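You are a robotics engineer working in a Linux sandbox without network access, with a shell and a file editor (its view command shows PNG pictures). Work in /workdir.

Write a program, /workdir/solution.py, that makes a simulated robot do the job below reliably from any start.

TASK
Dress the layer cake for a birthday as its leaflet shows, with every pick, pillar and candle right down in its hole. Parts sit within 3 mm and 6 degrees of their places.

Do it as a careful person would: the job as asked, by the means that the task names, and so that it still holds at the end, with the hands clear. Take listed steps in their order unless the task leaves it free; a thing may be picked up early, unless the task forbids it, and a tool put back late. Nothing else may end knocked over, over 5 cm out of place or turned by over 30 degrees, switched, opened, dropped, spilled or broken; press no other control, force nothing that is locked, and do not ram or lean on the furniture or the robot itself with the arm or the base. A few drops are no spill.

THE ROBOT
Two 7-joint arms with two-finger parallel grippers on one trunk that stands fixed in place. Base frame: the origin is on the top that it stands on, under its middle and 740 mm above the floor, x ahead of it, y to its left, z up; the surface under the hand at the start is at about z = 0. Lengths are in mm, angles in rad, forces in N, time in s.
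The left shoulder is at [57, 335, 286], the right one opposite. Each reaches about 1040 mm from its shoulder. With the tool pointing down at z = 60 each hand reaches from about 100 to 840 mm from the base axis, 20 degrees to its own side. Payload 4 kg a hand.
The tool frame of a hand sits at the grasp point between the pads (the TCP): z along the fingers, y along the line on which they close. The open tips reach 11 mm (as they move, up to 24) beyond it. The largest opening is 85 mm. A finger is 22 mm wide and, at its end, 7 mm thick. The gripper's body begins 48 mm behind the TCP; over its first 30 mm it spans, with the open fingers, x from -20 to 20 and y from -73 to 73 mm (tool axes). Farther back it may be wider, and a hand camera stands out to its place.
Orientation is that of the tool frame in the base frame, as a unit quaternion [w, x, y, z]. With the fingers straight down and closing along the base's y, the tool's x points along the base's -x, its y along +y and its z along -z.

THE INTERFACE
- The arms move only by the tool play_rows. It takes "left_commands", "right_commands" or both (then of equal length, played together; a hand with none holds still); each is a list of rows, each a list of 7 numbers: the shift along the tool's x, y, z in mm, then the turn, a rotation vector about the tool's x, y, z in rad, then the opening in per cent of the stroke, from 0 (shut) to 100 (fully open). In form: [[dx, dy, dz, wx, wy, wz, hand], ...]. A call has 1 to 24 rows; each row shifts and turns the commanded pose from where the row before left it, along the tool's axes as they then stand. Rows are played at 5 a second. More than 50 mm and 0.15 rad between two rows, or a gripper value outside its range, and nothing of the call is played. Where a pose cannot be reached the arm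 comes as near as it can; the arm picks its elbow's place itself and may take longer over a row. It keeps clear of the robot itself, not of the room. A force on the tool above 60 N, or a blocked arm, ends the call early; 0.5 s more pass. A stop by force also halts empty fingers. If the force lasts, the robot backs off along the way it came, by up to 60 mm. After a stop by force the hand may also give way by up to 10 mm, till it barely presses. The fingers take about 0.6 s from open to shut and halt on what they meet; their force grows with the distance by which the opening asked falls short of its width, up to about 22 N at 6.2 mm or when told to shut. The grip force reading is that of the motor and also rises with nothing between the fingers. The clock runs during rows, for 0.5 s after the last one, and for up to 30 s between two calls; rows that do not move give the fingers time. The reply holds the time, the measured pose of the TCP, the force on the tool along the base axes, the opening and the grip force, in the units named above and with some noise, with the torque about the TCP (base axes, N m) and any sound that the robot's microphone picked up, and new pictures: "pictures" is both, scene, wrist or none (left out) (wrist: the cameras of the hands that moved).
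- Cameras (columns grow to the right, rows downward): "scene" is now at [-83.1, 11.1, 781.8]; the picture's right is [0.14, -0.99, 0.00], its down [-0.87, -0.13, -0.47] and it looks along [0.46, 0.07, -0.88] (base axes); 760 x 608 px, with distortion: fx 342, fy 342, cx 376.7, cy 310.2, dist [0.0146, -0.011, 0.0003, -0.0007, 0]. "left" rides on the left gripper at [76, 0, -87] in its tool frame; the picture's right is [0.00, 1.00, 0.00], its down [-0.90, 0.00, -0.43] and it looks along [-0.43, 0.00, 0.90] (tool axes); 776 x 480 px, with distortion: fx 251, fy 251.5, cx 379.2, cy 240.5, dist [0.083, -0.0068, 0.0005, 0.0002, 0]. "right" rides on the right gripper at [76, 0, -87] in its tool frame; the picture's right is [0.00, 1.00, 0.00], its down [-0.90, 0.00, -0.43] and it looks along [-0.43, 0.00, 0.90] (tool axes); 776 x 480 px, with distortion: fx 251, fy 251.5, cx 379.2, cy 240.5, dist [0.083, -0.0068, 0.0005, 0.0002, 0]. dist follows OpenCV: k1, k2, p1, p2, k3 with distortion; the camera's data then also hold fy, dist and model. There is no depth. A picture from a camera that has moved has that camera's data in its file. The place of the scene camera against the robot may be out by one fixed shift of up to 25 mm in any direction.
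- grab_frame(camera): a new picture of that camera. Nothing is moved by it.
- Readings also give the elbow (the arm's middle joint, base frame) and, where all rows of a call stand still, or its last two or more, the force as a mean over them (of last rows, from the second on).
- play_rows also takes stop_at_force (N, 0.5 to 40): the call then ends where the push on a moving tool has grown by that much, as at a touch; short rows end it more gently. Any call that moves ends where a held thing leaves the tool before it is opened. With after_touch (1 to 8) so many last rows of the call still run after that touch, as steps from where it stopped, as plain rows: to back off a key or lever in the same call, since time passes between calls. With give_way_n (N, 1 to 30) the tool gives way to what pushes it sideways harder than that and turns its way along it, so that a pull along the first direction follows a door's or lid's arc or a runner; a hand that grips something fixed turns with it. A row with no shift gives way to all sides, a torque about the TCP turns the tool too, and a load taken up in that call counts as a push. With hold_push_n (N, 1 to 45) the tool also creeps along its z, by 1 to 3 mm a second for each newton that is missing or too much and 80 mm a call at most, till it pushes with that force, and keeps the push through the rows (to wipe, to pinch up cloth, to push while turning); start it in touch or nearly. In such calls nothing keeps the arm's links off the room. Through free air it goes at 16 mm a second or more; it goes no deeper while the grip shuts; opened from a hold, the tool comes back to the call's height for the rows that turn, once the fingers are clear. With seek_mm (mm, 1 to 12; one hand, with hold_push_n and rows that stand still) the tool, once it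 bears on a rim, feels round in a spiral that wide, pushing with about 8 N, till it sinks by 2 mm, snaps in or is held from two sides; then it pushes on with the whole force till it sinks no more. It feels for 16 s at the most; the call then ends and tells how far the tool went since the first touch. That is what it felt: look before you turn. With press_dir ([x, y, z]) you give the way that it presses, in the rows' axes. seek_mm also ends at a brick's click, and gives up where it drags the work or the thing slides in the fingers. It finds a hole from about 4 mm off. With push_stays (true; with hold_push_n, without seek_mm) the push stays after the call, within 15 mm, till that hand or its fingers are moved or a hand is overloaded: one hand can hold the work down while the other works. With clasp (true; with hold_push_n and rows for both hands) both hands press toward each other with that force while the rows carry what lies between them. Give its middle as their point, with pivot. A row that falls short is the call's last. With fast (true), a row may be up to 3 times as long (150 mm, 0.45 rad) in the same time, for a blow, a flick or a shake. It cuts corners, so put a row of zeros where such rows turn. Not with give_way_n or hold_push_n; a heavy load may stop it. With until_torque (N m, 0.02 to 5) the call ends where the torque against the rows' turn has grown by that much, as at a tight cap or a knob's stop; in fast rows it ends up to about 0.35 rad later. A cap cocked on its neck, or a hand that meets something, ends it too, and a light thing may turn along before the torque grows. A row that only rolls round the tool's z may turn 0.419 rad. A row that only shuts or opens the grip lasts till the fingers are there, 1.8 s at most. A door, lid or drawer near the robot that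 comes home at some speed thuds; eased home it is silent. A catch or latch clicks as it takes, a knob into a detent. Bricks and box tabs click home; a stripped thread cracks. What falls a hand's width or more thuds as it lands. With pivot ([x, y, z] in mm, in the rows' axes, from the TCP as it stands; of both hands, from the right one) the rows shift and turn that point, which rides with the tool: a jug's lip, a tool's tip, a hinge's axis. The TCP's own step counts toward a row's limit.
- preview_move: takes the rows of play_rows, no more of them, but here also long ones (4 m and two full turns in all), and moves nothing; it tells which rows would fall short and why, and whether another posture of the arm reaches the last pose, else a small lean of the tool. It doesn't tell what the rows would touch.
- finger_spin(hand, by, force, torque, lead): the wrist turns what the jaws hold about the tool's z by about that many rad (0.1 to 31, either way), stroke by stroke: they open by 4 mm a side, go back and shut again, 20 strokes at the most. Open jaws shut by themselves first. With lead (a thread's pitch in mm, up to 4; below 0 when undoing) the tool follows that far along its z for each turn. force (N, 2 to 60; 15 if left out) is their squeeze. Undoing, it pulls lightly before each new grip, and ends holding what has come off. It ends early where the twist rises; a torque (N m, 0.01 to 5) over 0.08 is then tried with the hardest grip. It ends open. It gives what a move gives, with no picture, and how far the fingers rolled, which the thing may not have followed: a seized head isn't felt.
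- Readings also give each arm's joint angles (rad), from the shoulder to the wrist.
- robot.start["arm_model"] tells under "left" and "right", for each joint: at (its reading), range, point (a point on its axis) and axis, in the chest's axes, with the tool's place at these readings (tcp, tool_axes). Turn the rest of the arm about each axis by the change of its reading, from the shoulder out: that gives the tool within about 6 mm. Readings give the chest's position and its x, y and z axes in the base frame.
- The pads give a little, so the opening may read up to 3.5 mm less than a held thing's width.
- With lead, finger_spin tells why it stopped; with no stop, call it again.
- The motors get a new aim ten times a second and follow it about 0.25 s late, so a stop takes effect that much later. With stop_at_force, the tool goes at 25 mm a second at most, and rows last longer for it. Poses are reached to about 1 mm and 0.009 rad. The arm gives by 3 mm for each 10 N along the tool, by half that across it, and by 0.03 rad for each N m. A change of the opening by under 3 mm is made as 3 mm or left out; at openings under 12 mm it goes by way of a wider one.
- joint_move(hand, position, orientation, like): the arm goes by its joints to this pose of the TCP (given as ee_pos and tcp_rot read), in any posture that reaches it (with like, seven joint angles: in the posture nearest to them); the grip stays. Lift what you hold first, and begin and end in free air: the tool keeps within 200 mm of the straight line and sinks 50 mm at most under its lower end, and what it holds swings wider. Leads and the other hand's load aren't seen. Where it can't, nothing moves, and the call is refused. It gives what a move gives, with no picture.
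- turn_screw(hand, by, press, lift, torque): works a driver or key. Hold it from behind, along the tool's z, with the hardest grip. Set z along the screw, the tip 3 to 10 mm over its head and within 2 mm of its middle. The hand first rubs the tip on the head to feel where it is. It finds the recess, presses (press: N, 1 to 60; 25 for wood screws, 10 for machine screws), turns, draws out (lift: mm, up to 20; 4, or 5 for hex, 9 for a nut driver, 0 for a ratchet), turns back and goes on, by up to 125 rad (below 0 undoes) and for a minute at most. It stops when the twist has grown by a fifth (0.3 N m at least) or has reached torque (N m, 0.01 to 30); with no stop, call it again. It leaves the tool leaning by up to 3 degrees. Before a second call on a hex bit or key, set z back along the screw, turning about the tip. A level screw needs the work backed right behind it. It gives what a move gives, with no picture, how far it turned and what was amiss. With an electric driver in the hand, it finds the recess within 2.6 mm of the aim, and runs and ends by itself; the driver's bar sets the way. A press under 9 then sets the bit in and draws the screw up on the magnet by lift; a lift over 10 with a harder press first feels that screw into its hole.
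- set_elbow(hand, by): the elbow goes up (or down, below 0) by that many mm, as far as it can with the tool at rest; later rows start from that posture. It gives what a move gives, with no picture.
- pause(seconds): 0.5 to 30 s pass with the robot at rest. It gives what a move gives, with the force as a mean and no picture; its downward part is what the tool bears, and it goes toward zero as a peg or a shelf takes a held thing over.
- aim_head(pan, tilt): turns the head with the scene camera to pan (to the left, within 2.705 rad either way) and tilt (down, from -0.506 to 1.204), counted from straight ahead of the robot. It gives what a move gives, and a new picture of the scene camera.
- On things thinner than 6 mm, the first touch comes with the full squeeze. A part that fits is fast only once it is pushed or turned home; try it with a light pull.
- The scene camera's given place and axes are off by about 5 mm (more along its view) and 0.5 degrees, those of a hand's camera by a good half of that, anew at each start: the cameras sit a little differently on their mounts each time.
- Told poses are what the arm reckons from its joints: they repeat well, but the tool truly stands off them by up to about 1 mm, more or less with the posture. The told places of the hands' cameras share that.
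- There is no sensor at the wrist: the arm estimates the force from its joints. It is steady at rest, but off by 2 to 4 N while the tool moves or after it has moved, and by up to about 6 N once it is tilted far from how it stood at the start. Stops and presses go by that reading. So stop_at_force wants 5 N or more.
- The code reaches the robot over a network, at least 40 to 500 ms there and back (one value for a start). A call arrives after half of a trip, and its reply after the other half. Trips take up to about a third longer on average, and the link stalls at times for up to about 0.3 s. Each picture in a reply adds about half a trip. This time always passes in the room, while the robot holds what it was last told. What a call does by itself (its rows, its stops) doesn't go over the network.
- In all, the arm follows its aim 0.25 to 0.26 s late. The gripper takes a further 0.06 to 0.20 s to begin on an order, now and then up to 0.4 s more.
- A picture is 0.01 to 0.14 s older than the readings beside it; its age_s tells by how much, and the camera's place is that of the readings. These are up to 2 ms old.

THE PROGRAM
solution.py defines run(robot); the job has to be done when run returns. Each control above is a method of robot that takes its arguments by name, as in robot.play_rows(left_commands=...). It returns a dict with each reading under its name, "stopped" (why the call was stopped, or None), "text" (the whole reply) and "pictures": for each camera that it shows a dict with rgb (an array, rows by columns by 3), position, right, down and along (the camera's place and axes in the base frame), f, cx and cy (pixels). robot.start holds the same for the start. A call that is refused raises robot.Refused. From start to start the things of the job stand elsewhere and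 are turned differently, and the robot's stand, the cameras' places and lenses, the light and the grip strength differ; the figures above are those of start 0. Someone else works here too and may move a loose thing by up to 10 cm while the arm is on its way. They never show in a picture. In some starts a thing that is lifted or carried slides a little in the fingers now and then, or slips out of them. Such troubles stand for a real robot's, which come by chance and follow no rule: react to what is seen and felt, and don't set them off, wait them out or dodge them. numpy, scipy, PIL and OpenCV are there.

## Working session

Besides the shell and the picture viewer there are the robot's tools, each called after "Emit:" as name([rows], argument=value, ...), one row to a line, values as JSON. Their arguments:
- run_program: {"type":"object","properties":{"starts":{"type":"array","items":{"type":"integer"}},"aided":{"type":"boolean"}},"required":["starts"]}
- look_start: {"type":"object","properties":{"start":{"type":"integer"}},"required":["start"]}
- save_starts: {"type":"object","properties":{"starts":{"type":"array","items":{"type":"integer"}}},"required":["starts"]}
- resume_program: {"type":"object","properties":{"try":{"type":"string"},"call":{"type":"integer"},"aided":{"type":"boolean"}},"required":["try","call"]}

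Start 0 reads:
time: 0.0
left_ee_pos: [413.6, 200.2, 333.1]
left_tcp_rot: [-0.001, -0.001, 1.0, 0.001]
left_ft_force: [0.0, 0.0, 0.0]
left_ft_torque: [0.0, 0.0, 0.0]
left_gripper_width: 85.1
left_grip_force: 0.1
left_joint angles: [-0.574, 0.492, -1.431, 1.567, 0.489, 1.508, 2.267]
left_elbow: [216.1, 443.7, 660.1]
right_ee_pos: [497.8, -219.6, 280.3]
right_tcp_rot: [0.001, 0.0, 1.0, 0.0]
right_ft_force: [0.0, 0.0, 0.0]
right_ft_torque: [0.0, 0.0, 0.0]
right_gripper_width: 85.1
right_grip_force: 0.1
right_joint angles: [-0.394, 0.576, -1.073, 1.471, 0.508, 1.393, 2.442]
right_elbow: [263.9, -424.1, 642.0]
chest position: [0.1, -0.2, 285.7]
chest axes: [[1.0, 0.0004, 0.0], [-0.0004, 1.0, 0.0], [0.0, 0.0, 1.0]]
head pan, tilt: [0.145, 1.082]
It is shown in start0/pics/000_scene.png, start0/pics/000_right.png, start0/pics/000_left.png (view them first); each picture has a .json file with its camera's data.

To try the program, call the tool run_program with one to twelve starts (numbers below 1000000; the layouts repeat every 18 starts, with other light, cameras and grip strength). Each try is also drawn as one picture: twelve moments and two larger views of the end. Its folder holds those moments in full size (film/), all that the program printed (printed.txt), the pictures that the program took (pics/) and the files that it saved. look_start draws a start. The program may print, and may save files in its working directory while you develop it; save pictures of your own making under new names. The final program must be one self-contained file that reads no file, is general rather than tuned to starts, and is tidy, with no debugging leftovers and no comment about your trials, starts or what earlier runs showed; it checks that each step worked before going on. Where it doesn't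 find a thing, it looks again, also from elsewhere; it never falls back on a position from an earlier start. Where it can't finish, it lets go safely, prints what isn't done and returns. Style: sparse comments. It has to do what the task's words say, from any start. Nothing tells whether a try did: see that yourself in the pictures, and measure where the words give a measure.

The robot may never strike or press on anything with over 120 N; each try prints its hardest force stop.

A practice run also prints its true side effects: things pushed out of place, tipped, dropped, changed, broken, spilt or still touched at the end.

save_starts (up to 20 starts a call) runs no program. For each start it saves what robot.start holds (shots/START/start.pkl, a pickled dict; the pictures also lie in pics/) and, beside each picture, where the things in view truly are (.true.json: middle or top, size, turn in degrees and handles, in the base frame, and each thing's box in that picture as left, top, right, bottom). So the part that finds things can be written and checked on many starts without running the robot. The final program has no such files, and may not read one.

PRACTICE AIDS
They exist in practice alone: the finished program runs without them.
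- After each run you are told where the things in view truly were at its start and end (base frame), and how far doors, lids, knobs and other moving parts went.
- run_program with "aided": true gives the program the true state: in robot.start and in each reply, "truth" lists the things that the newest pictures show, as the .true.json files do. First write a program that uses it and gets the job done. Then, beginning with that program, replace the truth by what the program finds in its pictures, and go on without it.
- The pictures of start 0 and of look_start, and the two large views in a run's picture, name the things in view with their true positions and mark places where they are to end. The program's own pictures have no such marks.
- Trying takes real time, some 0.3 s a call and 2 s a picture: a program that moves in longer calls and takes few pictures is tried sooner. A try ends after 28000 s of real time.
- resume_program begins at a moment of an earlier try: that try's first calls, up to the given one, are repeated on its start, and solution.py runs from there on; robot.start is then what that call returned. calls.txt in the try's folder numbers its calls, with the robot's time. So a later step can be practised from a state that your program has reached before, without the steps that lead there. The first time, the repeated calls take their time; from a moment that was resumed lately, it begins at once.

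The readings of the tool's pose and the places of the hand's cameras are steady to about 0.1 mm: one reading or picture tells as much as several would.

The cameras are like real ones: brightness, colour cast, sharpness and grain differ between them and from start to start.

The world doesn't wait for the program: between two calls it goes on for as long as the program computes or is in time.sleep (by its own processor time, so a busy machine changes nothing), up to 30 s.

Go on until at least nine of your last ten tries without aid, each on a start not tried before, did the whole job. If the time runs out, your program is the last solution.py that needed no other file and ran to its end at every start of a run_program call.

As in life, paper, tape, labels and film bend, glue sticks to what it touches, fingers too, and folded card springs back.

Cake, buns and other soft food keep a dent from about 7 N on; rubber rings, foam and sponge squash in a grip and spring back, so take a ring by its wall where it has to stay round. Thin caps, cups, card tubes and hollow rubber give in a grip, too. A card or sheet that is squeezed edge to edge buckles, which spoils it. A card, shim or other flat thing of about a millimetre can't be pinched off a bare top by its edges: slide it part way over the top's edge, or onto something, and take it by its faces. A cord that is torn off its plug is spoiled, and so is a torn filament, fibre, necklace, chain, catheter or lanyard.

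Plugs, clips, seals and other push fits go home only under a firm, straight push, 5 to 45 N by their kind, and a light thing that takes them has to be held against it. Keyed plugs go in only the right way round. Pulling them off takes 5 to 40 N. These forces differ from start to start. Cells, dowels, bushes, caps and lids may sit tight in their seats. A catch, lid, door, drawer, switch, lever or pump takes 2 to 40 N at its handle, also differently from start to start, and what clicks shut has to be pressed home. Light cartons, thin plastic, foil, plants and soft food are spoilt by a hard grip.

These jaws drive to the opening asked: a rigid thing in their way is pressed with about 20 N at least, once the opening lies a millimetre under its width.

```bash
cd /workdir; ls -laR . | head -50; cat start0/pics/*.json; nproc; free -g; python3 -c "import cv2, scipy, numpy, sys; print(cv2.__version__, scipy.__version__, numpy.__version__, sys.version)"
```

```text
.:
total 16
drwxr-xr-x  4 agent agent 4096 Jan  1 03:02 .
drwxr-xr-x 22 root  root  4096 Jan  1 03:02 ..
drwxr-xr-x  2 agent agent 4096 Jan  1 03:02 pics
drwxr-xr-x  3 agent agent 4096 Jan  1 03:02 start0

./pics:
total 8
drwxr-xr-x 2 agent agent 4096 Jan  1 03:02 .
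drwxr-xr-x 4 agent agent 4096 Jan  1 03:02 ..

./start0:
total 12
drwxr-xr-x 3 agent agent 4096 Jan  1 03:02 .
drwxr-xr-x 4 agent agent 4096 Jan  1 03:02 ..
drwxr-xr-x 2 agent agent 4096 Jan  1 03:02 pics

./start0/pics:
total 1796
drwxr-xr-x 2 agent agent   4096 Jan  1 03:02 .
drwxr-xr-x 3 agent agent   4096 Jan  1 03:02 ..
-rw-r--r-- 1 agent agent    267 Jan  1  1970 000_left.json
-rw-r--r-- 1 agent agent 518430 Jan  1  1970 000_left.png
-rw-r--r-- 1 agent agent    271 Jan  1  1970 000_right.json
-rw-r--r-- 1 agent agent 597655 Jan  1  1970 000_right.png
-rw-r--r-- 1 agent agent    269 Jan  1  1970 000_scene.json
-rw-r--r-- 1 agent agent 696544 Jan  1  1970 000_scene.png
{"position": [336.8, 200.4, 420.5], "right": [-0.0009, 1.0, 0.0001], "down": [0.9033, 0.0008, 0.429], "along": [0.429, 0.0005, -0.9033], "f": 251.0, "cx": 379.2, "cy": 240.5, "fy": 251.5, "dist": [0.083, -0.0068, 0.0005, 0.0002, 0], "model": "radial", "age_s": 0.031}{"position": [421.0, -220.1, 366.3], "right": [0.0002, 1.0, -0.0007], "down": [0.9019, 0.0001, 0.4319], "along": [0.4319, -0.0007, -0.9019], "f": 251.0, "cx": 379.2, "cy": 240.5, "fy": 251.5, "dist": [0.083, -0.0068, 0.0005, 0.0002, 0], "model": "radial", "age_s": 0.026}{"position": [-83.1, 11.1, 781.8], "right": [0.144, -0.9896, 0.0], "down": [-0.874, -0.1272, -0.469], "along": [0.4642, 0.0675, -0.8832], "f": 342.0, "cx": 376.7, "cy": 310.2, "fy": 342.0, "dist": [0.0146, -0.011, 0.0003, -0.0007, 0], "model": "radial", "age_s": 0.035}2
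               total        used        free      shared  buff/cache   available
Mem:               3           0           3           0           0           3
Swap:              0           0           0
4.12.0 1.16.1 2.3.5 3.13.15 (main, Aug  5 2026, 12:25:43) [GCC 15.3.0]
```

View /workdir/start0/pics/000_scene.png

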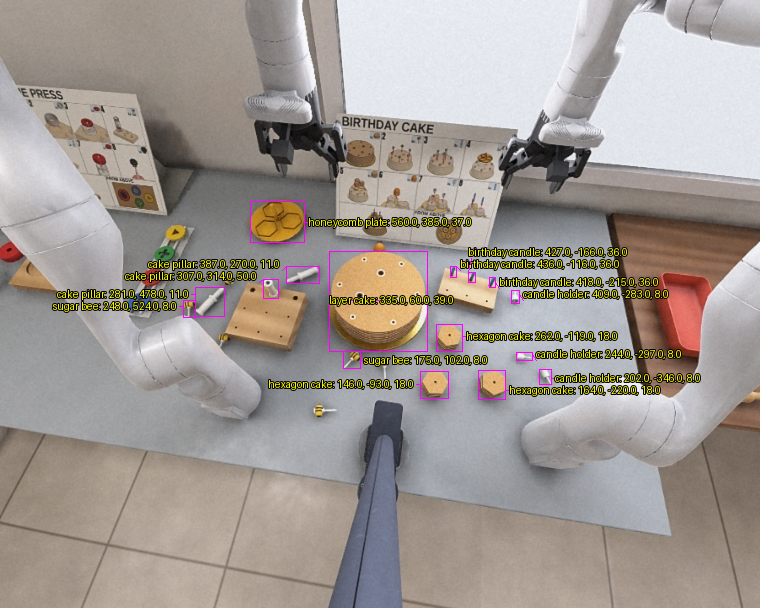

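View /workdir/start0/pics/000_right.png

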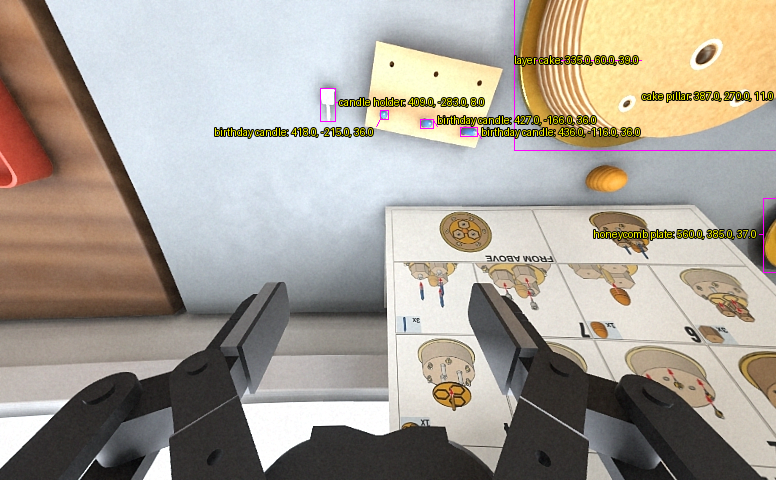

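View /workdir/start0/pics/000_left.png

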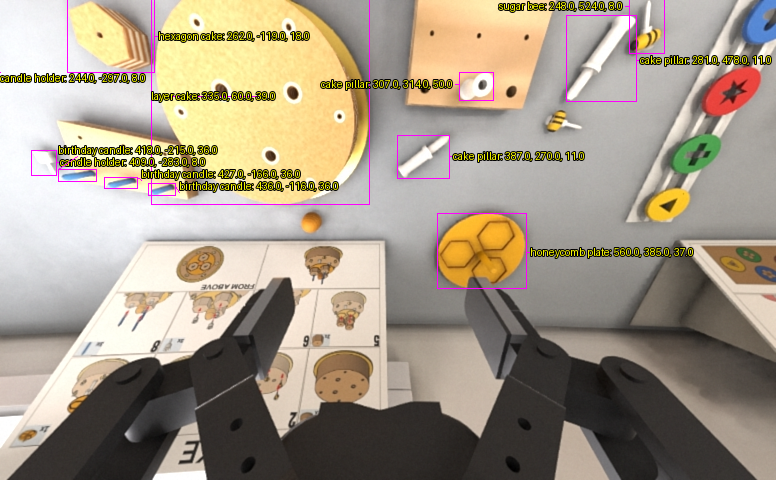

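Emit:
save_starts(starts=[0,1,2,3,4,5,6,7,8,9,10,11,12,13,14,15,16,17])

```text
shots/0: start.pkl, pics/000_scene.true.json, pics/000_right.true.json, pics/000_left.true.json
shots/1: start.pkl, pics/000_scene.true.json, pics/000_right.true.json, pics/000_left.true.json
shots/2: start.pkl, pics/000_scene.true.json, pics/000_right.true.json, pics/000_left.true.json
shots/3: start.pkl, pics/000_scene.true.json, pics/000_right.true.json, pics/000_left.true.json
shots/4: start.pkl, pics/000_scene.true.json, pics/000_right.true.json, pics/000_left.true.json
shots/5: start.pkl, pics/000_scene.true.json, pics/000_right.true.json, pics/000_left.true.json
shots/6: start.pkl, pics/000_scene.true.json, pics/000_right.true.json, pics/000_left.true.json
shots/7: start.pkl, pics/000_scene.true.json, pics/000_right.true.json, pics/000_left.true.json
shots/8: start.pkl, pics/000_scene.true.json, pics/000_right.true.json, pics/000_left.true.json
shots/9: start.pkl, pics/000_scene.true.json, pics/000_right.true.json, pics/000_left.true.json
shots/10: start.pkl, pics/000_scene.true.json, pics/000_right.true.json, pics/000_left.true.json
shots/11: start.pkl, pics/000_scene.true.json, pics/000_right.true.json, pics/000_left.true.json
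shots/12: start.pkl, pics/000_scene.true.json, pics/000_right.true.json, pics/000_left.true.json
shots/13: start.pkl, pics/000_scene.true.json, pics/000_right.true.json, pics/000_left.true.json
shots/14: start.pkl, pics/000_scene.true.json, pics/000_right.true.json, pics/000_left.true.json
shots/15: start.pkl, pics/000_scene.true.json, pics/000_right.true.json, pics/000_left.true.json
shots/16: start.pkl, pics/000_scene.true.json, pics/000_right.true.json, pics/000_left.true.json
shots/17: start.pkl, pics/000_scene.true.json, pics/000_right.true.json, pics/000_left.true.json
```

Emit:
look_start(start=1)

```text
time: 0.0
left_ee_pos: [410.9, 205.9, 350.8]
left_tcp_rot: [0.0, -0.001, 1.0, 0.0]
left_ft_force: [0.0, 0.0, 0.0]
left_ft_torque: [0.0, 0.0, 0.0]
left_gripper_width: 85.2
left_grip_force: 0.0
left_joint angles: [-0.213, 0.199, -0.679, 1.541, 0.126, 1.445, 2.67]
left_elbow: [136.1, 353.9, 698.9]
right_ee_pos: [442.2, -125.3, 327.6]
right_tcp_rot: [-0.001, -0.001, 1.0, 0.0]
right_ft_force: [0.0, 0.0, 0.0]
right_ft_torque: [0.0, 0.0, 0.0]
right_gripper_width: 85.2
right_grip_force: 0.1
right_joint angles: [0.045, 0.368, -0.651, 1.417, 0.222, 1.431, 2.447]
right_elbow: [208.0, -330.0, 680.1]
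chest position: [0.0, 0.1, 285.9]
chest axes: [[1.0, 0.0004, 0.0], [-0.0004, 1.0, 0.0], [0.0, 0.0, 1.0]]
head pan, tilt: [0.106, 1.018]
pictures: runs/002_start1/pics/000_scene.png, runs/002_start1/pics/000_right.png, runs/002_start1/pics/000_left.png
```

```bash
cd /workdir; ls shots/0 shots/0/pics; python3 -c "
import json,pickle
for c in ['scene','left','right']:
    print(c)
    d=json.load(open(f'shots/0/pics/000_{c}.true.json'))
    print(type(d))
    if isinstance(d,dict):
        for k,v in d.items(): print(k,v)
    else:
        for v in d: print(v)
s=pickle.load(open('shots/0/start.pkl','rb'))
for k,v in s.items():
    if k=='pictures':
        for c,p in v.items(): print(c,{a:(b if a!='rgb' else b.shape) for a,b in p.items()})
    else: print(k,repr(v))
"
```

```text
shots/0:
pics
start.pkl

shots/0/pics:
000_left.json
000_left.png
000_left.true.json
000_right.json
000_right.png
000_right.true.json
000_scene.json
000_scene.png
000_scene.true.json
scene
<class 'dict'>
time_s 0.0
things [{'name': 'layer cake', 'centre': [335.0, 60.0, 39.0], 'size': [250.0, 250.0, 78.0], 'yaw': -90.0, 'tilt': 0, 'foot_top_z': [0.0, 78.0], 'box': [329, 251, 427, 351]}, {'name': 'cake pillar', 'centre': [281.0, 478.0, 11.0], 'size': [22.0, 22.0, 86.0], 'yaw': -116.0, 'tilt': 91, 'foot_top_z': [-4.0, 25.0], 'box': [195, 287, 224, 316]}, {'name': 'cake pillar', 'centre': [307.0, 314.0, 50.0], 'size': [22.0, 22.0, 86.0], 'yaw': -94.0, 'tilt': 0, 'foot_top_z': [7.0, 93.0], 'box': [263, 279, 278, 298]}, {'name': 'cake pillar', 'centre': [387.0, 270.0, 11.0], 'size': [22.0, 22.0, 86.0], 'yaw': 38.0, 'tilt': 91, 'foot_top_z': [-1.0, 23.0], 'box': [286, 266, 319, 283]}, {'name': 'honeycomb plate', 'centre': [560.0, 385.0, 37.0], 'size': [154.0, 154.0, 73.0], 'yaw': -119.0, 'tilt': 0, 'foot_top_z':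 [0.0, 73.0], 'box': [250, 201, 304, 242]}, {'name': 'hexagon cake', 'centre': [262.0, -119.0, 18.0], 'size': [50.0, 58.0, 36.0], 'yaw': -102.0, 'tilt': 0, 'foot_top_z': [0.0, 36.0], 'box': [436, 324, 462, 351]}, {'name': 'candle holder', 'centre': [244.0, -297.0, 8.0], 'size': [16.0, 16.0, 33.0], 'yaw': 180.0, 'tilt': 90, 'foot_top_z': [0.0, 16.0], 'box': [516, 352, 532, 360]}, {'name': 'birthday candle', 'centre': [436.0, -116.0, 36.0], 'size': [8.0, 8.0, 59.0], 'yaw': -100.0, 'tilt': 0, 'foot_top_z': [6.0, 65.0], 'box': [450, 266, 456, 277]}, {'name': 'hexagon cake', 'centre': [146.0, -93.0, 18.0], 'size': [50.0, 58.0, 36.0], 'yaw': -114.0, 'tilt': 0, 'foot_top_z': [0.0, 36.0], 'box': [420, 371, 448, 398]}, {'name': 'candle holder', 'centre': [409.0, -283.0, 8.0], 'size': [16.0, 16.0, 33.0], 'yaw': -93.0, 'tilt': 90, 'foot_top_z': [0.0, 16.0], 'box': [511, 290, 519, 303]}, {'name': 'birthday candle', 'centre': [427.0, -166.0, 36.0], 'size': [8.0, 8.0, 59.0], 'yaw': -100.0, 'tilt': 0, 'foot_top_z': [6.0, 65.0], 'box': [468, 272, 475, 282]}, {'name': 'hexagon cake', 'centre': [164.0, -220.0, 18.0], 'size': [50.0, 58.0, 36.0], 'yaw': 29.0, 'tilt': 0, 'foot_top_z': [0.0, 36.0], 'box': [478, 370, 505, 399]}, {'name': 'candle holder', 'centre': [202.0, -346.0, 8.0], 'size': [16.0, 16.0, 33.0], 'yaw': 116.0, 'tilt': 90, 'foot_top_z': [0.0, 16.0], 'box': [539, 369, 551, 384]}, {'name': 'birthday candle', 'centre': [418.0, -215.0, 36.0], 'size': [8.0, 8.0, 59.0], 'yaw': -100.0, 'tilt': 0, 'foot_top_z': [6.0, 65.0], 'box': [489, 277, 495, 287]}, {'name': 'sugar bee', 'centre': [175.0, 102.0, 8.0], 'size': [28.0, 16.0, 47.0], 'yaw': -122.0, 'tilt': 90, 'foot_top_z': [0.0, 16.0], 'box': [343, 351, 360, 368]}, {'name': 'sugar bee', 'centre': [248.0, 524.0, 8.0], 'size': [28.0, 16.0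, 47.0], 'yaw': -68.0, 'tilt': 90, 'foot_top_z': [0.0, 16.0], 'box': [183, 300, 195, 317]}]
left
<class 'dict'>
time_s 0.0
things [{'name': 'layer cake', 'centre': [335.0, 60.0, 39.0], 'size': [250.0, 250.0, 78.0], 'yaw': -90.0, 'tilt': 0, 'foot_top_z': [0.0, 78.0], 'box': [151, -11, 369, 204]}, {'name': 'cake pillar', 'centre': [281.0, 478.0, 11.0], 'size': [22.0, 22.0, 86.0], 'yaw': -116.0, 'tilt': 91, 'foot_top_z': [-4.0, 25.0], 'box': [566, 15, 636, 101]}, {'name': 'cake pillar', 'centre': [307.0, 314.0, 50.0], 'size': [22.0, 22.0, 86.0], 'yaw': -94.0, 'tilt': 0, 'foot_top_z': [7.0, 93.0], 'box': [459, 72, 493, 100]}, {'name': 'cake pillar', 'centre': [387.0, 270.0, 11.0], 'size': [22.0, 22.0, 86.0], 'yaw': 38.0, 'tilt': 91, 'foot_top_z': [-1.0, 23.0], 'box': [397, 135, 449, 178]}, {'name': 'honeycomb plate', 'centre': [560.0, 385.0, 37.0], 'size': [154.0, 154.0, 73.0], 'yaw': -119.0, 'tilt': 0, 'foot_top_z': [0.0, 73.0], 'box': [437, 213, 526, 288]}, {'name': 'hexagon cake', 'centre': [262.0, -119.0, 18.0], 'size': [50.0, 58.0, 36.0], 'yaw': -102.0, 'tilt': 0, 'foot_top_z': [0.0, 36.0], 'box': [67, -1, 154, 72]}, {'name': 'candle holder', 'centre': [244.0, -297.0, 8.0], 'size': [16.0, 16.0, 33.0], 'yaw': 180.0, 'tilt': 90, 'foot_top_z': [0.0, 16.0], 'box': [-52, 0, -28, 22]}, {'name': 'birthday candle', 'centre': [436.0, -116.0, 36.0], 'size': [8.0, 8.0, 59.0], 'yaw': -100.0, 'tilt': 0, 'foot_top_z': [6.0, 65.0], 'box': [148, 183, 175, 195]}, {'name': 'hexagon cake', 'centre': [146.0, -93.0, 18.0], 'size': [50.0, 58.0, 36.0], 'yaw': -114.0, 'tilt': 0, 'foot_top_z': [0.0, 36.0]}, {'name': 'candle holder', 'centre': [409.0, -283.0, 8.0], 'size': [16.0, 16.0, 33.0], 'yaw': -93.0, 'tilt': 90, 'foot_top_z': [0.0, 16.0], 'box': [31, 150, 56, 175]}, {'name': 'birthday candle',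 'centre': [427.0, -166.0, 36.0], 'size': [8.0, 8.0, 59.0], 'yaw': -100.0, 'tilt': 0, 'foot_top_z': [6.0, 65.0], 'box': [104, 177, 137, 188]}, {'name': 'hexagon cake', 'centre': [164.0, -220.0, 18.0], 'size': [50.0, 58.0, 36.0], 'yaw': 29.0, 'tilt': 0, 'foot_top_z': [0.0, 36.0]}, {'name': 'candle holder', 'centre': [202.0, -346.0, 8.0], 'size': [16.0, 16.0, 33.0], 'yaw': 116.0, 'tilt': 90, 'foot_top_z': [0.0, 16.0]}, {'name': 'birthday candle', 'centre': [418.0, -215.0, 36.0], 'size': [8.0, 8.0, 59.0], 'yaw': -100.0, 'tilt': 0, 'foot_top_z': [6.0, 65.0], 'box': [58, 169, 96, 181]}, {'name': 'sugar bee', 'centre': [175.0, 102.0, 8.0], 'size': [28.0, 16.0, 47.0], 'yaw': -122.0, 'tilt': 90, 'foot_top_z': [0.0, 16.0]}, {'name': 'sugar bee', 'centre': [248.0, 524.0, 8.0], 'size': [28.0, 16.0, 47.0], 'yaw': -68.0, 'tilt': 90, 'foot_top_z': [0.0, 16.0], 'box': [629, -1, 664, 53]}]
right
<class 'dict'>
time_s 0.0
things [{'name': 'layer cake', 'centre': [335.0, 60.0, 39.0], 'size': [250.0, 250.0, 78.0], 'yaw': -90.0, 'tilt': 0, 'foot_top_z': [0.0, 78.0], 'box': [514, -29, 813, 150]}, {'name': 'cake pillar', 'centre': [281.0, 478.0, 11.0], 'size': [22.0, 22.0, 86.0], 'yaw': -116.0, 'tilt': 91, 'foot_top_z': [-4.0, 25.0]}, {'name': 'cake pillar', 'centre': [307.0, 314.0, 50.0], 'size': [22.0, 22.0, 86.0], 'yaw': -94.0, 'tilt': 0, 'foot_top_z': [7.0, 93.0]}, {'name': 'cake pillar', 'centre': [387.0, 270.0, 11.0], 'size': [22.0, 22.0, 86.0], 'yaw': 38.0, 'tilt': 91, 'foot_top_z': [-1.0, 23.0], 'box': [780, 82, 804, 105]}, {'name': 'honeycomb plate', 'centre': [560.0, 385.0, 37.0], 'size': [154.0, 154.0, 73.0], 'yaw': -119.0, 'tilt': 0, 'foot_top_z': [0.0, 73.0], 'box': [763, 198, 799, 272]}, {'name': 'hexagon cake', 'centre': [262.0, -119.0, 18.0], 'size': [50.0, 58.0, 36.0], 'yaw':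 -102.0, 'tilt': 0, 'foot_top_z': [0.0, 36.0]}, {'name': 'candle holder', 'centre': [244.0, -297.0, 8.0], 'size': [16.0, 16.0, 33.0], 'yaw': 180.0, 'tilt': 90, 'foot_top_z': [0.0, 16.0]}, {'name': 'birthday candle', 'centre': [436.0, -116.0, 36.0], 'size': [8.0, 8.0, 59.0], 'yaw': -100.0, 'tilt': 0, 'foot_top_z': [6.0, 65.0], 'box': [460, 127, 477, 136]}, {'name': 'hexagon cake', 'centre': [146.0, -93.0, 18.0], 'size': [50.0, 58.0, 36.0], 'yaw': -114.0, 'tilt': 0, 'foot_top_z': [0.0, 36.0]}, {'name': 'candle holder', 'centre': [409.0, -283.0, 8.0], 'size': [16.0, 16.0, 33.0], 'yaw': -93.0, 'tilt': 90, 'foot_top_z': [0.0, 16.0], 'box': [320, 88, 335, 121]}, {'name': 'birthday candle', 'centre': [427.0, -166.0, 36.0], 'size': [8.0, 8.0, 59.0], 'yaw': -100.0, 'tilt': 0, 'foot_top_z': [6.0, 65.0], 'box': [420, 119, 433, 128]}, {'name': 'hexagon cake', 'centre': [164.0, -220.0, 18.0], 'size': [50.0, 58.0, 36.0], 'yaw': 29.0, 'tilt': 0, 'foot_top_z': [0.0, 36.0]}, {'name': 'candle holder', 'centre': [202.0, -346.0, 8.0], 'size': [16.0, 16.0, 33.0], 'yaw': 116.0, 'tilt': 90, 'foot_top_z': [0.0, 16.0]}, {'name': 'birthday candle', 'centre': [418.0, -215.0, 36.0], 'size': [8.0, 8.0, 59.0], 'yaw': -100.0, 'tilt': 0, 'foot_top_z': [6.0, 65.0], 'box': [380, 110, 388, 119]}, {'name': 'sugar bee', 'centre': [175.0, 102.0, 8.0], 'size': [28.0, 16.0, 47.0], 'yaw': -122.0, 'tilt': 90, 'foot_top_z': [0.0, 16.0]}, {'name': 'sugar bee', 'centre': [248.0, 524.0, 8.0], 'size': [28.0, 16.0, 47.0], 'yaw': -68.0, 'tilt': 90, 'foot_top_z': [0.0, 16.0]}]
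stopped None
text 'time: 0.0\nleft_ee_pos: [413.6, 200.2, 333.1]\nleft_tcp_rot: [-0.001, -0.001, 1.0, 0.001]\nleft_ft_force: [0.0, 0.0, 0.0]\nleft_ft_torque: [0.0, 0.0, 0.0]\nleft_gripper_width: 85.1\nleft_grip_force: 0.1\nleft_joint angles: [-0.574, 0.492, -1.431, 1.567, 0.489, 1.508, 2.267]\nleft_elbow: [216.1, 443.7, 660.1]\nright_ee_pos: [497.8, -219.6, 280.3]\nright_tcp_rot: [0.001, 0.0, 1.0, 0.0]\nright_ft_force: [0.0, 0.0, 0.0]\nright_ft_torque: [0.0, 0.0, 0.0]\nright_gripper_width: 85.1\nright_grip_force: 0.1\nright_joint angles: [-0.394, 0.576, -1.073, 1.471, 0.508, 1.393, 2.442]\nright_elbow: [263.9, -424.1, 642.0]\nchest position: [0.1, -0.2, 285.7]\nchest axes: [[1.0, 0.0004, 0.0], [-0.0004, 1.0, 0.0], [0.0, 0.0, 1.0]]\nhead pan, tilt: [0.145, 1.082]'
time 0.0
left_ee_pos [413.6, 200.2, 333.1]
left_tcp_rot [-0.001, -0.001, 1.0, 0.001]
left_ft_force [0.0, 0.0, 0.0]
left_ft_torque [0.0, 0.0, 0.0]
left_gripper_width 85.1
left_grip_force 0.1
left_joint angles [-0.574, 0.492, -1.431, 1.567, 0.489, 1.508, 2.267]
left_elbow [216.1, 443.7, 660.1]
right_ee_pos [497.8, -219.6, 280.3]
right_tcp_rot [0.001, 0.0, 1.0, 0.0]
right_ft_force [0.0, 0.0, 0.0]
right_ft_torque [0.0, 0.0, 0.0]
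right_gripper_width 85.1
right_grip_force 0.1
right_joint angles [-0.394, 0.576, -1.073, 1.471, 0.508, 1.393, 2.442]
right_elbow [263.9, -424.1, 642.0]
chest position [0.1, -0.2, 285.7]
chest axes [[1.0, 0.0004, 0.0], [-0.0004, 1.0, 0.0], [0.0, 0.0, 1.0]]
head pan, tilt [0.145, 1.082]
scene {'position': array([-83.1,  11.1, 781.8]), 'right': array([ 0.144 , -0.9896,  0.    ]), 'down': array([-0.874 , -0.1272, -0.469 ]), 'along': array([ 0.4642,  0.0675, -0.8832]), 'f': 342.0, 'cx': 376.7, 'cy': 310.2, 'fy': 342.0, 'dist': array([ 0.0146, -0.011 ,  0.0003, -0.0007,  0.    ]), 'model': 'radial', 'age_s': 0.035, 'rgb': (608, 760, 3)}
right {'position': array([ 421. , -220.1,  366.3]), 'right': array([ 2.e-04,  1.e+00, -7.e-04]), 'down': array([9.019e-01, 1.000e-04, 4.319e-01]), 'along': array([ 4.319e-01, -7.000e-04, -9.019e-01]), 'f': 251.0, 'cx': 379.2, 'cy': 240.5, 'fy': 251.5, 'dist': array([ 0.083 , -0.0068,  0.0005,  0.0002,  0.    ]), 'model': 'radial', 'age_s': 0.026, 'rgb': (480, 776, 3)}
left {'position': array([336.8, 200.4, 420.5]), 'right': array([-9.e-04,  1.e+00,  1.e-04]), 'down': array([9.033e-01, 8.000e-04, 4.290e-01]), 'along': array([ 4.290e-01,  5.000e-04, -9.033e-01]), 'f': 251.0, 'cx': 379.2, 'cy': 240.5, 'fy': 251.5, 'dist': array([ 0.083 , -0.0068,  0.0005,  0.0002,  0.    ]), 'model': 'radial', 'age_s': 0.031, 'rgb': (480, 776, 3)}
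arm_model {'left': {'at': [-0.57352, 0.49253, -1.43047, 1.56748, 0.48817, 1.50884, 2.26806], 'range': [[-3.05433, 3.05433], [-2.19911, 2.19911], [-3.05433, 3.05433], [0.03491, 2.53073], [-3.05433, 3.05433], [-2.04204, 2.04204], [-3.05433, 3.05433]], 'point': [[60.0, 330.0, -128.3], [57.1, 334.5, 0.0], [137.2, 393.8, 185.4], [216.6, 444.0, 373.8], [346.2, 281.0, 363.6], [414.1, 200.0, 356.9], [413.8, 200.0, 189.4]], 'axis': [[0.0, 0.0, -1.0], [-0.5425, 0.84, 0.0], [0.3972, 0.2565, 0.8812], [0.657, 0.5909, -0.4682], [0.6421, -0.764, -0.0633], [0.7655, 0.6434, -0.0001], [-0.001, 0.001, -1.0]], 'slides': [False, False, False, False, False, False, False], 'tcp': [413.6, 200.2, 47.4], 'tool_axes': [[-1.0, -0.0017, 0.001], [-0.0017, 1.0, 0.001], [-0.001, 0.001, -1.0]]}, 'right': {'at': [-0.39462, 0.57509, -1.07355, 1.47201, 0.50772, 1.39242, 2.44241], 'range': [[-3.05433, 3.05433], [-2.19911, 2.19911], [-3.05433, 3.05433], [0.03491, 2.53073], [-3.05433, 3.05433], [-2.04204, 2.04204], [-3.05433, 3.05433]], 'point': [[60.0, -330.0, -128.3], [57.9, -335.0, 0.0], [161.1, -384.8, 176.6], [263.6, -424.2, 356.2], [417.5, -287.5, 322.6], [497.2, -220.2, 304.1], [497.4, -220.0, 136.6]], 'axis': [[0.0, 0.0, 1.0], [0.3844, 0.9232, 0.0], [-0.5022, 0.2091, -0.8391], [-0.4975, 0.7238, 0.4781], [-0.7534, -0.6337, 0.1754], [-0.6438, 0.7652, -0.0007], [-0.002, -0.0008, 1.0]], 'slides': [False, False, False, False, False, False, False], 'tcp': [497.7, -219.9, -5.4], 'tool_axes': [[-1.0, -0.0003, -0.002], [-0.0003, 1.0, 0.0008], [0.002, 0.0008, -1.0]]}}
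```

View /workdir/runs/002_start1/pics/000_scene.png

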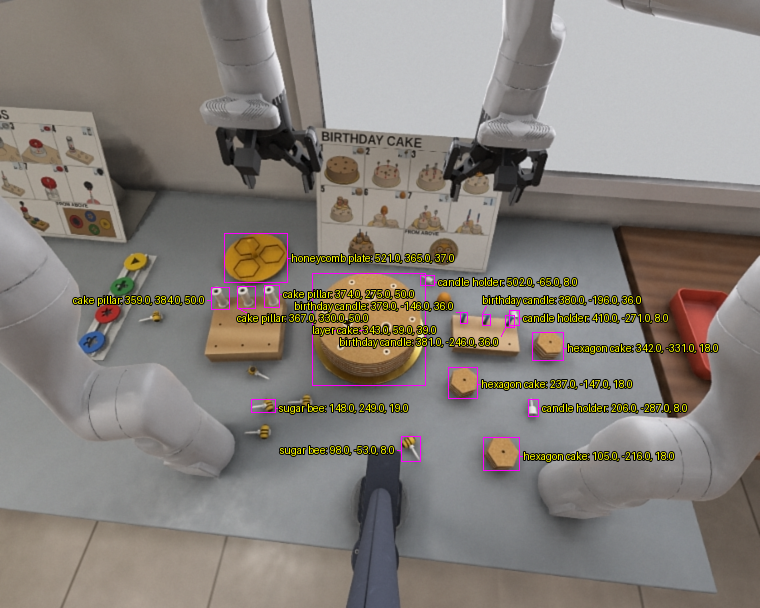

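```bash
cd /workdir; mkdir -p v; python3 -c "
import cv2, numpy as np, json
for k in range(3):
    ims=[]
    for i in range(6*k,6*k+6):
        im=cv2.imread(f'shots/{i}/pics/000_scene.png')[90:510,90:680]
        im=cv2.resize(im,None,fx=1.5,fy=1.5,interpolation=cv2.INTER_CUBIC)
        cv2.putText(im,str(i),(10,40),0,1.3,(0,0,255),2)
        ims.append(im)
    cv2.imwrite(f'v/all{k}.png',np.vstack([np.hstack(ims[j:j+2]) for j in (0,2,4)]))
for i in range(18):
    print(i)
    d={}
    for c in ['scene','left','right']:
        for t in json.load(open(f'shots/{i}/pics/000_{c}.true.json'))['things']:
            d[(t['name'],tuple(t['centre']))]=t
    by={}
    for k in sorted(d):
        t=d[k]; by.setdefault((t['name'],tuple(t['size'])),[]).append(tuple(int(v) for v in t['centre'])+(int(t['yaw']),t['tilt']))
    for k,v in by.items(): print('  ',k[0],[int(a) for a in k[1]],*v)
"
```

```text
0
   birthday candle [8, 8, 59] (418, -215, 36, -100, 0) (427, -166, 36, -100, 0) (436, -116, 36, -100, 0)
   cake pillar [22, 22, 86] (281, 478, 11, -116, 91) (307, 314, 50, -94, 0) (387, 270, 11, 38, 91)
   candle holder [16, 16, 33] (202, -346, 8, 116, 90) (244, -297, 8, 180, 90) (409, -283, 8, -93, 90)
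   hexagon cake [50, 58, 36] (146, -93, 18, -114, 0) (164, -220, 18, 29, 0) (262, -119, 18, -102, 0)
   honeycomb plate [154, 154, 73] (560, 385, 37, -119, 0)
   layer cake [250, 250, 78] (335, 60, 39, -90, 0)
   sugar bee [28, 16, 47] (175, 102, 8, -122, 90) (248, 524, 8, -68, 90)
1
   birthday candle [8, 8, 59] (379, -146, 36, -89, 0) (380, -196, 36, -89, 0) (381, -246, 36, -89, 0)
   cake pillar [22, 22, 86] (359, 384, 50, -82, 0) (367, 330, 50, -82, 0) (374, 275, 50, -82, 0)
   candle holder [16, 16, 33] (206, -287, 8, -90, 90) (410, -271, 8, 107, 90) (502, -65, 8, -33, 90)
   hexagon cake [50, 58, 36] (105, -216, 18, -115, 0) (237, -147, 18, -99, 0) (342, -331, 18, -171, 0)
   honeycomb plate [154, 154, 73] (521, 365, 37, -105, 0)
   layer cake [250, 250, 78] (343, 59, 39, -90, 0)
   sugar bee [28, 16, 47] (98, -53, 8, -54, 90) (148, 249, 19, 34, 135)
2
   birthday candle [8, 8, 59] (363, -165, 36, -89, 0) (364, -265, 36, -89, 0) (364, -215, 36, -89, 0)
   cake pillar [22, 22, 86] (357, 210, 50, -90, 0) (357, 265, 50, -90, 0) (434, 313, 11, -172, 91)
   candle holder [16, 16, 33] (409, -251, 8, -167, 90) (423, -332, 8, 102, 90) (504, -226, 8, -70, 90)
   hexagon cake [50, 58, 36] (179, -149, 18, -119, 0) (189, -279, 18, -14, 0) (289, -351, 18, -150, 0)
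   honeycomb plate [154, 154, 73] (529, 282, 37, -90, 0)
   layer cake [250, 250, 78] (373, 11, 39, -88, 0)
   sugar bee [28, 16, 47] (264, 75, 10, -70, 95) (354, 355, 6, 85, 79)
3
   birthday candle [8, 8, 59] (370, -225, 36, -69, 0) (389, -271, 36, -69, 0) (407, -318, 36, -69, 0)
   cake pillar [22, 22, 86] (357, 160, 50, -90, 0) (357, 215, 50, -90, 0) (401, 340, 11, 175, 92)
   candle holder [16, 16, 33] (164, -276, 8, -25, 90) (368, -412, 8, -171, 90) (463, -324, 8, 110, 90)
   hexagon cake [50, 58, 36] (248, -206, 18, -76, 0) (252, -289, 18, -69, 0) (257, -428, 18, 6, 0)
   honeycomb plate [154, 154, 73] (518, 272, 37, -89, 0)
   layer cake [250, 250, 78] (321, -16, 39, -95, 0)
   sugar bee [28, 16, 47] (141, 77, 8, -126, 90) (305, 335, 8, 98, 90)
4
   birthday candle [8, 8, 59] (414, -231, 36, -103, 0) (425, -182, 36, -103, 0) (436, -134, 36, -103, 0)
   cake pillar [22, 22, 86] (357, 260, 50, -90, 0) (357, 315, 50, -90, 0) (468, 437, 11, 92, 91)
   candle holder [16, 16, 33] (383, -302, 8, 2, 90) (503, -145, 8, -138, 90) (511, -199, 8, -157, 90)
   hexagon cake [50, 58, 36] (165, -118, 18, -101, 0) (243, -112, 18, 88, 0) (287, -327, 18, -99, 0)
   honeycomb plate [154, 154, 73] (460, 315, 37, -90, 0)
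   layer cake [250, 250, 78] (345, 77, 39, 180, 0)
   sugar bee [28, 16, 47] (73, 210, 8, -96, 90) (262, 419, 8, -117, 90)
5
   birthday candle [8, 8, 59] (309, -306, 36, -105, 0) (322, -258, 36, -105, 0) (334, -209, 36, -105, 0)
   cake pillar [22, 22, 86] (307, 265, 50, -90, 0) (319, 400, 11, 81, 92) (336, 210, 11, -21, 91)
   candle holder [16, 16, 33] (233, -316, 8, -178, 90) (311, -113, 9, 164, 97) (331, -178, 8, 81, 90)
   hexagon cake [50, 58, 36] (24, -176, 18, 62, 0) (126, -158, 18, -93, 0) (160, -330, 18, 0, 0)
   honeycomb plate [154, 154, 73] (482, 371, 37, 58, 0)
   layer cake [250, 250, 78] (285, 10, 39, -90, 0)
   sugar bee [28, 16, 47] (122, 309, 19, 171, 135) (242, 466, 6, 72, 79)
6
   birthday candle [8, 8, 59] (412, -314, 36, -100, 0) (421, -265, 36, -100, 0) (429, -215, 36, -100, 0)
   cake pillar [22, 22, 86] (357, 112, 11, 63, 91) (357, 215, 50, -90, 0) (357, 270, 50, -90, 0)
   candle holder [16, 16, 33] (163, -422, 8, -78, 90) (166, -315, 8, -4, 90) (483, -190, 8, -43, 90)
   hexagon cake [50, 58, 36] (246, -241, 18, -72, 0) (261, -332, 18, -8, 0) (269, -444, 18, 34, 0)
   honeycomb plate [154, 154, 73] (577, 250, 37, -174, 0)
   layer cake [250, 250, 78] (335, -40, 39, -90, 0)
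   sugar bee [28, 16, 47] (205, 289, 8, 75, 90) (317, 428, 8, -146, 90)
7
   birthday candle [8, 8, 59] (368, -234, 36, -95, 0) (372, -185, 36, -95, 0) (376, -135, 36, -95, 0)
   cake pillar [22, 22, 86] (357, 260, 50, -90, 0) (357, 315, 50, -90, 0) (357, 370, 50, -90, 0)
   candle holder [16, 16, 33] (163, 37, 8, 166, 90) (267, -364, 8, 11, 90) (334, -90, 7, 168, 90)
   hexagon cake [50, 58, 36] (115, -164, 18, -100, 0) (155, -244, 18, -80, 0) (206, -117, 18, -81, 0)
   honeycomb plate [154, 154, 73] (549, 326, 37, 37, 0)
   layer cake [250, 250, 78] (335, 60, 39, -90, 0)
   sugar bee [28, 16, 47] (186, 429, 8, -139, 90) (329, 442, 8, 11, 90)
8
   birthday candle [8, 8, 59] (374, -230, 36, -90, 0) (374, -180, 36, -90, 0) (374, -130, 36, -90, 0)
   cake pillar [22, 22, 86] (289, 503, 11, -119, 91) (343, 295, 50, -87, 0) (346, 240, 50, -87, 0)
   candle holder [16, 16, 33] (302, -113, 7, -21, 90) (407, -127, 8, -18, 90) (456, -182, 8, 119, 90)
   hexagon cake [50, 58, 36] (149, -173, 18, -58, 0) (199, -256, 18, 99, 0) (237, -120, 18, -73, 0)
   honeycomb plate [154, 154, 73] (565, 383, 37, 169, 0)
   layer cake [250, 250, 78] (337, 72, 39, -90, 0)
   sugar bee [28, 16, 47] (68, 238, 8, -113, 90) (525, 187, 23, -92, 180)
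9
   birthday candle [8, 8, 59] (359, -346, 36, -95, 0) (364, -296, 36, -95, 0) (368, -246, 36, -95, 0)
   cake pillar [22, 22, 86] (357, 215, 50, -90, 0) (392, 111, 11, -87, 91) (449, 362, 11, -136, 91)
   candle holder [16, 16, 33] (162, -71, 8, -2, 90) (422, -322, 8, 115, 90) (434, -402, 8, -63, 90)
   hexagon cake [50, 58, 36] (91, -47, 18, 3, 0) (119, -204, 18, -95, 0) (272, -419, 18, 177, 0)
   honeycomb plate [154, 154, 73] (460, 215, 37, -90, 0)
   layer cake [250, 250, 78] (335, -40, 39, -90, 0)
   sugar bee [28, 16, 47] (331, 299, 9, -1, 70) (476, 115, 19, 117, 135)
10
   birthday candle [8, 8, 59] (353, -279, 36, -106, 0) (366, -231, 36, -106, 0) (380, -182, 36, -106, 0)
   cake pillar [22, 22, 86] (328, 193, 50, -91, 0) (329, 248, 50, -91, 0) (372, 436, 11, 35, 91)
   candle holder [16, 16, 33] (120, -224, 8, 136, 90) (444, -239, 8, 83, 90) (447, -108, 8, -145, 90)
   hexagon cake [50, 58, 36] (75, -138, 18, -172, 0) (195, -358, 18, 123, 0) (205, -233, 18, -65, 0)
   honeycomb plate [154, 154, 73] (551, 305, 37, 97, 0)
   layer cake [250, 250, 78] (287, 15, 39, -91, 0)
   sugar bee [28, 16, 47] (191, 275, 23, 71, 180) (260, 352, 8, 85, 90)
11
   birthday candle [8, 8, 59] (398, -6, 36, -86, 0) (402, -56, 36, -86, 0) (405, -106, 36, -86, 0)
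   cake pillar [22, 22, 86] (357, 415, 50, -90, 0) (357, 470, 50, -90, 0) (392, 304, 11, 37, 91)
   candle holder [16, 16, 33] (250, -98, 8, 52, 90) (251, -143, 8, -54, 90) (502, 126, 8, 164, 90)
   hexagon cake [50, 58, 36] (115, -160, 18, 85, 0) (125, 41, 18, -84, 0) (354, -235, 18, -84, 0)
   honeycomb plate [154, 154, 73] (561, 446, 37, 69, 0)
   layer cake [250, 250, 78] (335, 160, 39, -90, 0)
   sugar bee [28, 16, 47] (187, 359, 8, 2, 90) (299, 533, 8, -34, 90)
12
   birthday candle [8, 8, 59] (146, -180, 36, -165, 0) (194, -167, 36, -165, 0) (242, -154, 36, -165, 0)
   cake pillar [22, 22, 86] (382, 197, 11, -107, 92) (475, 253, 50, -135, 0) (514, 292, 50, -135, 0)
   candle holder [16, 16, 33] (-113, -78, 8, -129, 90) (204, -199, 8, -115, 90) (411, -18, 8, 17, 90)
   hexagon cake [50, 58, 36] (-110, 57, 18, 113, 0) (83, 145, 18, -116, 0) (95, -54, 18, -159, 0)
   honeycomb plate [154, 154, 73] (643, 168, 37, -174, 0)
   layer cake [250, 250, 78] (279, 88, 39, -135, 0)
   sugar bee [28, 16, 47] (289, 401, 6, -169, 79) (483, 39, 8, 75, 90)
13
   birthday candle [8, 8, 59] (367, -278, 36, -91, 0) (368, -228, 36, -91, 0) (368, -178, 36, -91, 0)
   cake pillar [22, 22, 86] (354, 375, 11, 95, 92) (357, 160, 50, -90, 0) (357, 215, 50, -90, 0)
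   candle holder [16, 16, 33] (357, -432, 8, 148, 90) (400, -184, 8, -150, 90) (463, -305, 8, -98, 90)
   hexagon cake [50, 58, 36] (153, -135, 18, -118, 0) (157, -421, 18, -4, 0) (229, -328, 18, -62, 0)
   honeycomb plate [154, 154, 73] (460, 215, 37, -90, 0)
   layer cake [250, 250, 78] (339, -11, 39, -90, 0)
   sugar bee [28, 16, 47] (423, 368, 8, -160, 90) (528, 321, 23, -5, 180)
14
   birthday candle [8, 8, 59] (370, -346, 36, -93, 0) (373, -296, 36, -93, 0) (375, -246, 36, -93, 0)
   cake pillar [22, 22, 86] (337, 117, 11, -80, 91) (354, 219, 50, -88, 0) (423, 362, 11, 161, 91)
   candle holder [16, 16, 33] (165, -301, 8, 132, 90) (416, -406, 8, 5, 90) (435, -301, 8, -10, 90)
   hexagon cake [50, 58, 36] (142, -183, 18, 116, 0) (256, -319, 18, -90, 0) (266, -420, 18, -93, 0)
   honeycomb plate [154, 154, 73] (475, 207, 37, -89, 0)
   layer cake [250, 250, 78] (335, -40, 39, -90, 0)
   sugar bee [28, 16, 47] (178, -11, 6, -169, 79) (344, 357, 8, 70, 90)
15
   birthday candle [8, 8, 59] (361, -161, 36, -95, 0) (365, -111, 36, -95, 0) (369, -61, 36, -95, 0)
   cake pillar [22, 22, 86] (269, 341, 50, -82, 0) (286, 423, 11, -156, 91) (474, 289, 11, -7, 91)
   candle holder [16, 16, 33] (396, -49, 8, 158, 90) (399, -253, 8, -48, 90) (499, -181, 8, -89, 90)
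   hexagon cake [50, 58, 36] (217, -176, 18, -157, 0) (226, -76, 18, -72, 0) (285, -270, 18, -58, 0)
   honeycomb plate [154, 154, 73] (557, 436, 37, 88, 0)
   layer cake [250, 250, 78] (335, 110, 39, -90, 0)
   sugar bee [28, 16, 47] (423, 302, 8, 90, 90) (464, 138, 8, 171, 90)
16
   birthday candle [8, 8, 59] (389, -222, 36, -92, 0) (390, -172, 36, -92, 0) (392, -122, 36, -92, 0)
   cake pillar [22, 22, 86] (285, 469, 11, -113, 91) (357, 260, 50, -90, 0) (357, 315, 50, -90, 0)
   candle holder [16, 16, 33] (289, -93, 8, -136, 90) (375, -308, 8, -92, 90) (468, -235, 8, 121, 90)
   hexagon cake [50, 58, 36] (148, -210, 18, 63, 0) (179, -121, 18, 97, 0) (238, -294, 18, -99, 0)
   honeycomb plate [154, 154, 73] (583, 359, 37, 55, 0)
   layer cake [250, 250, 78] (336, 65, 39, -88, 0)
   sugar bee [28, 16, 47] (162, 212, 8, -62, 90) (254, 429, 8, 136, 90)
17
   birthday candle [8, 8, 59] (393, -308, 36, -100, 0) (402, -258, 36, -100, 0) (411, -209, 36, -100, 0)
   cake pillar [22, 22, 86] (388, 357, 11, 94, 91) (414, 189, 11, -14, 92) (445, 355, 11, 147, 92)
   candle holder [16, 16, 33] (167, -64, 8, 101, 90) (178, -252, 8, 48, 90) (470, -324, 8, -155, 90)
   hexagon cake [50, 58, 36] (84, -237, 18, 87, 0) (196, -161, 18, -97, 0) (269, -252, 18, -95, 0)
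   honeycomb plate [154, 154, 73] (557, 321, 37, -159, 0)
   layer cake [250, 250, 78] (335, 10, 39, -90, 0)
   sugar bee [28, 16, 47] (154, 188, 8, -131, 90) (310, 401, 8, -153, 90)
```

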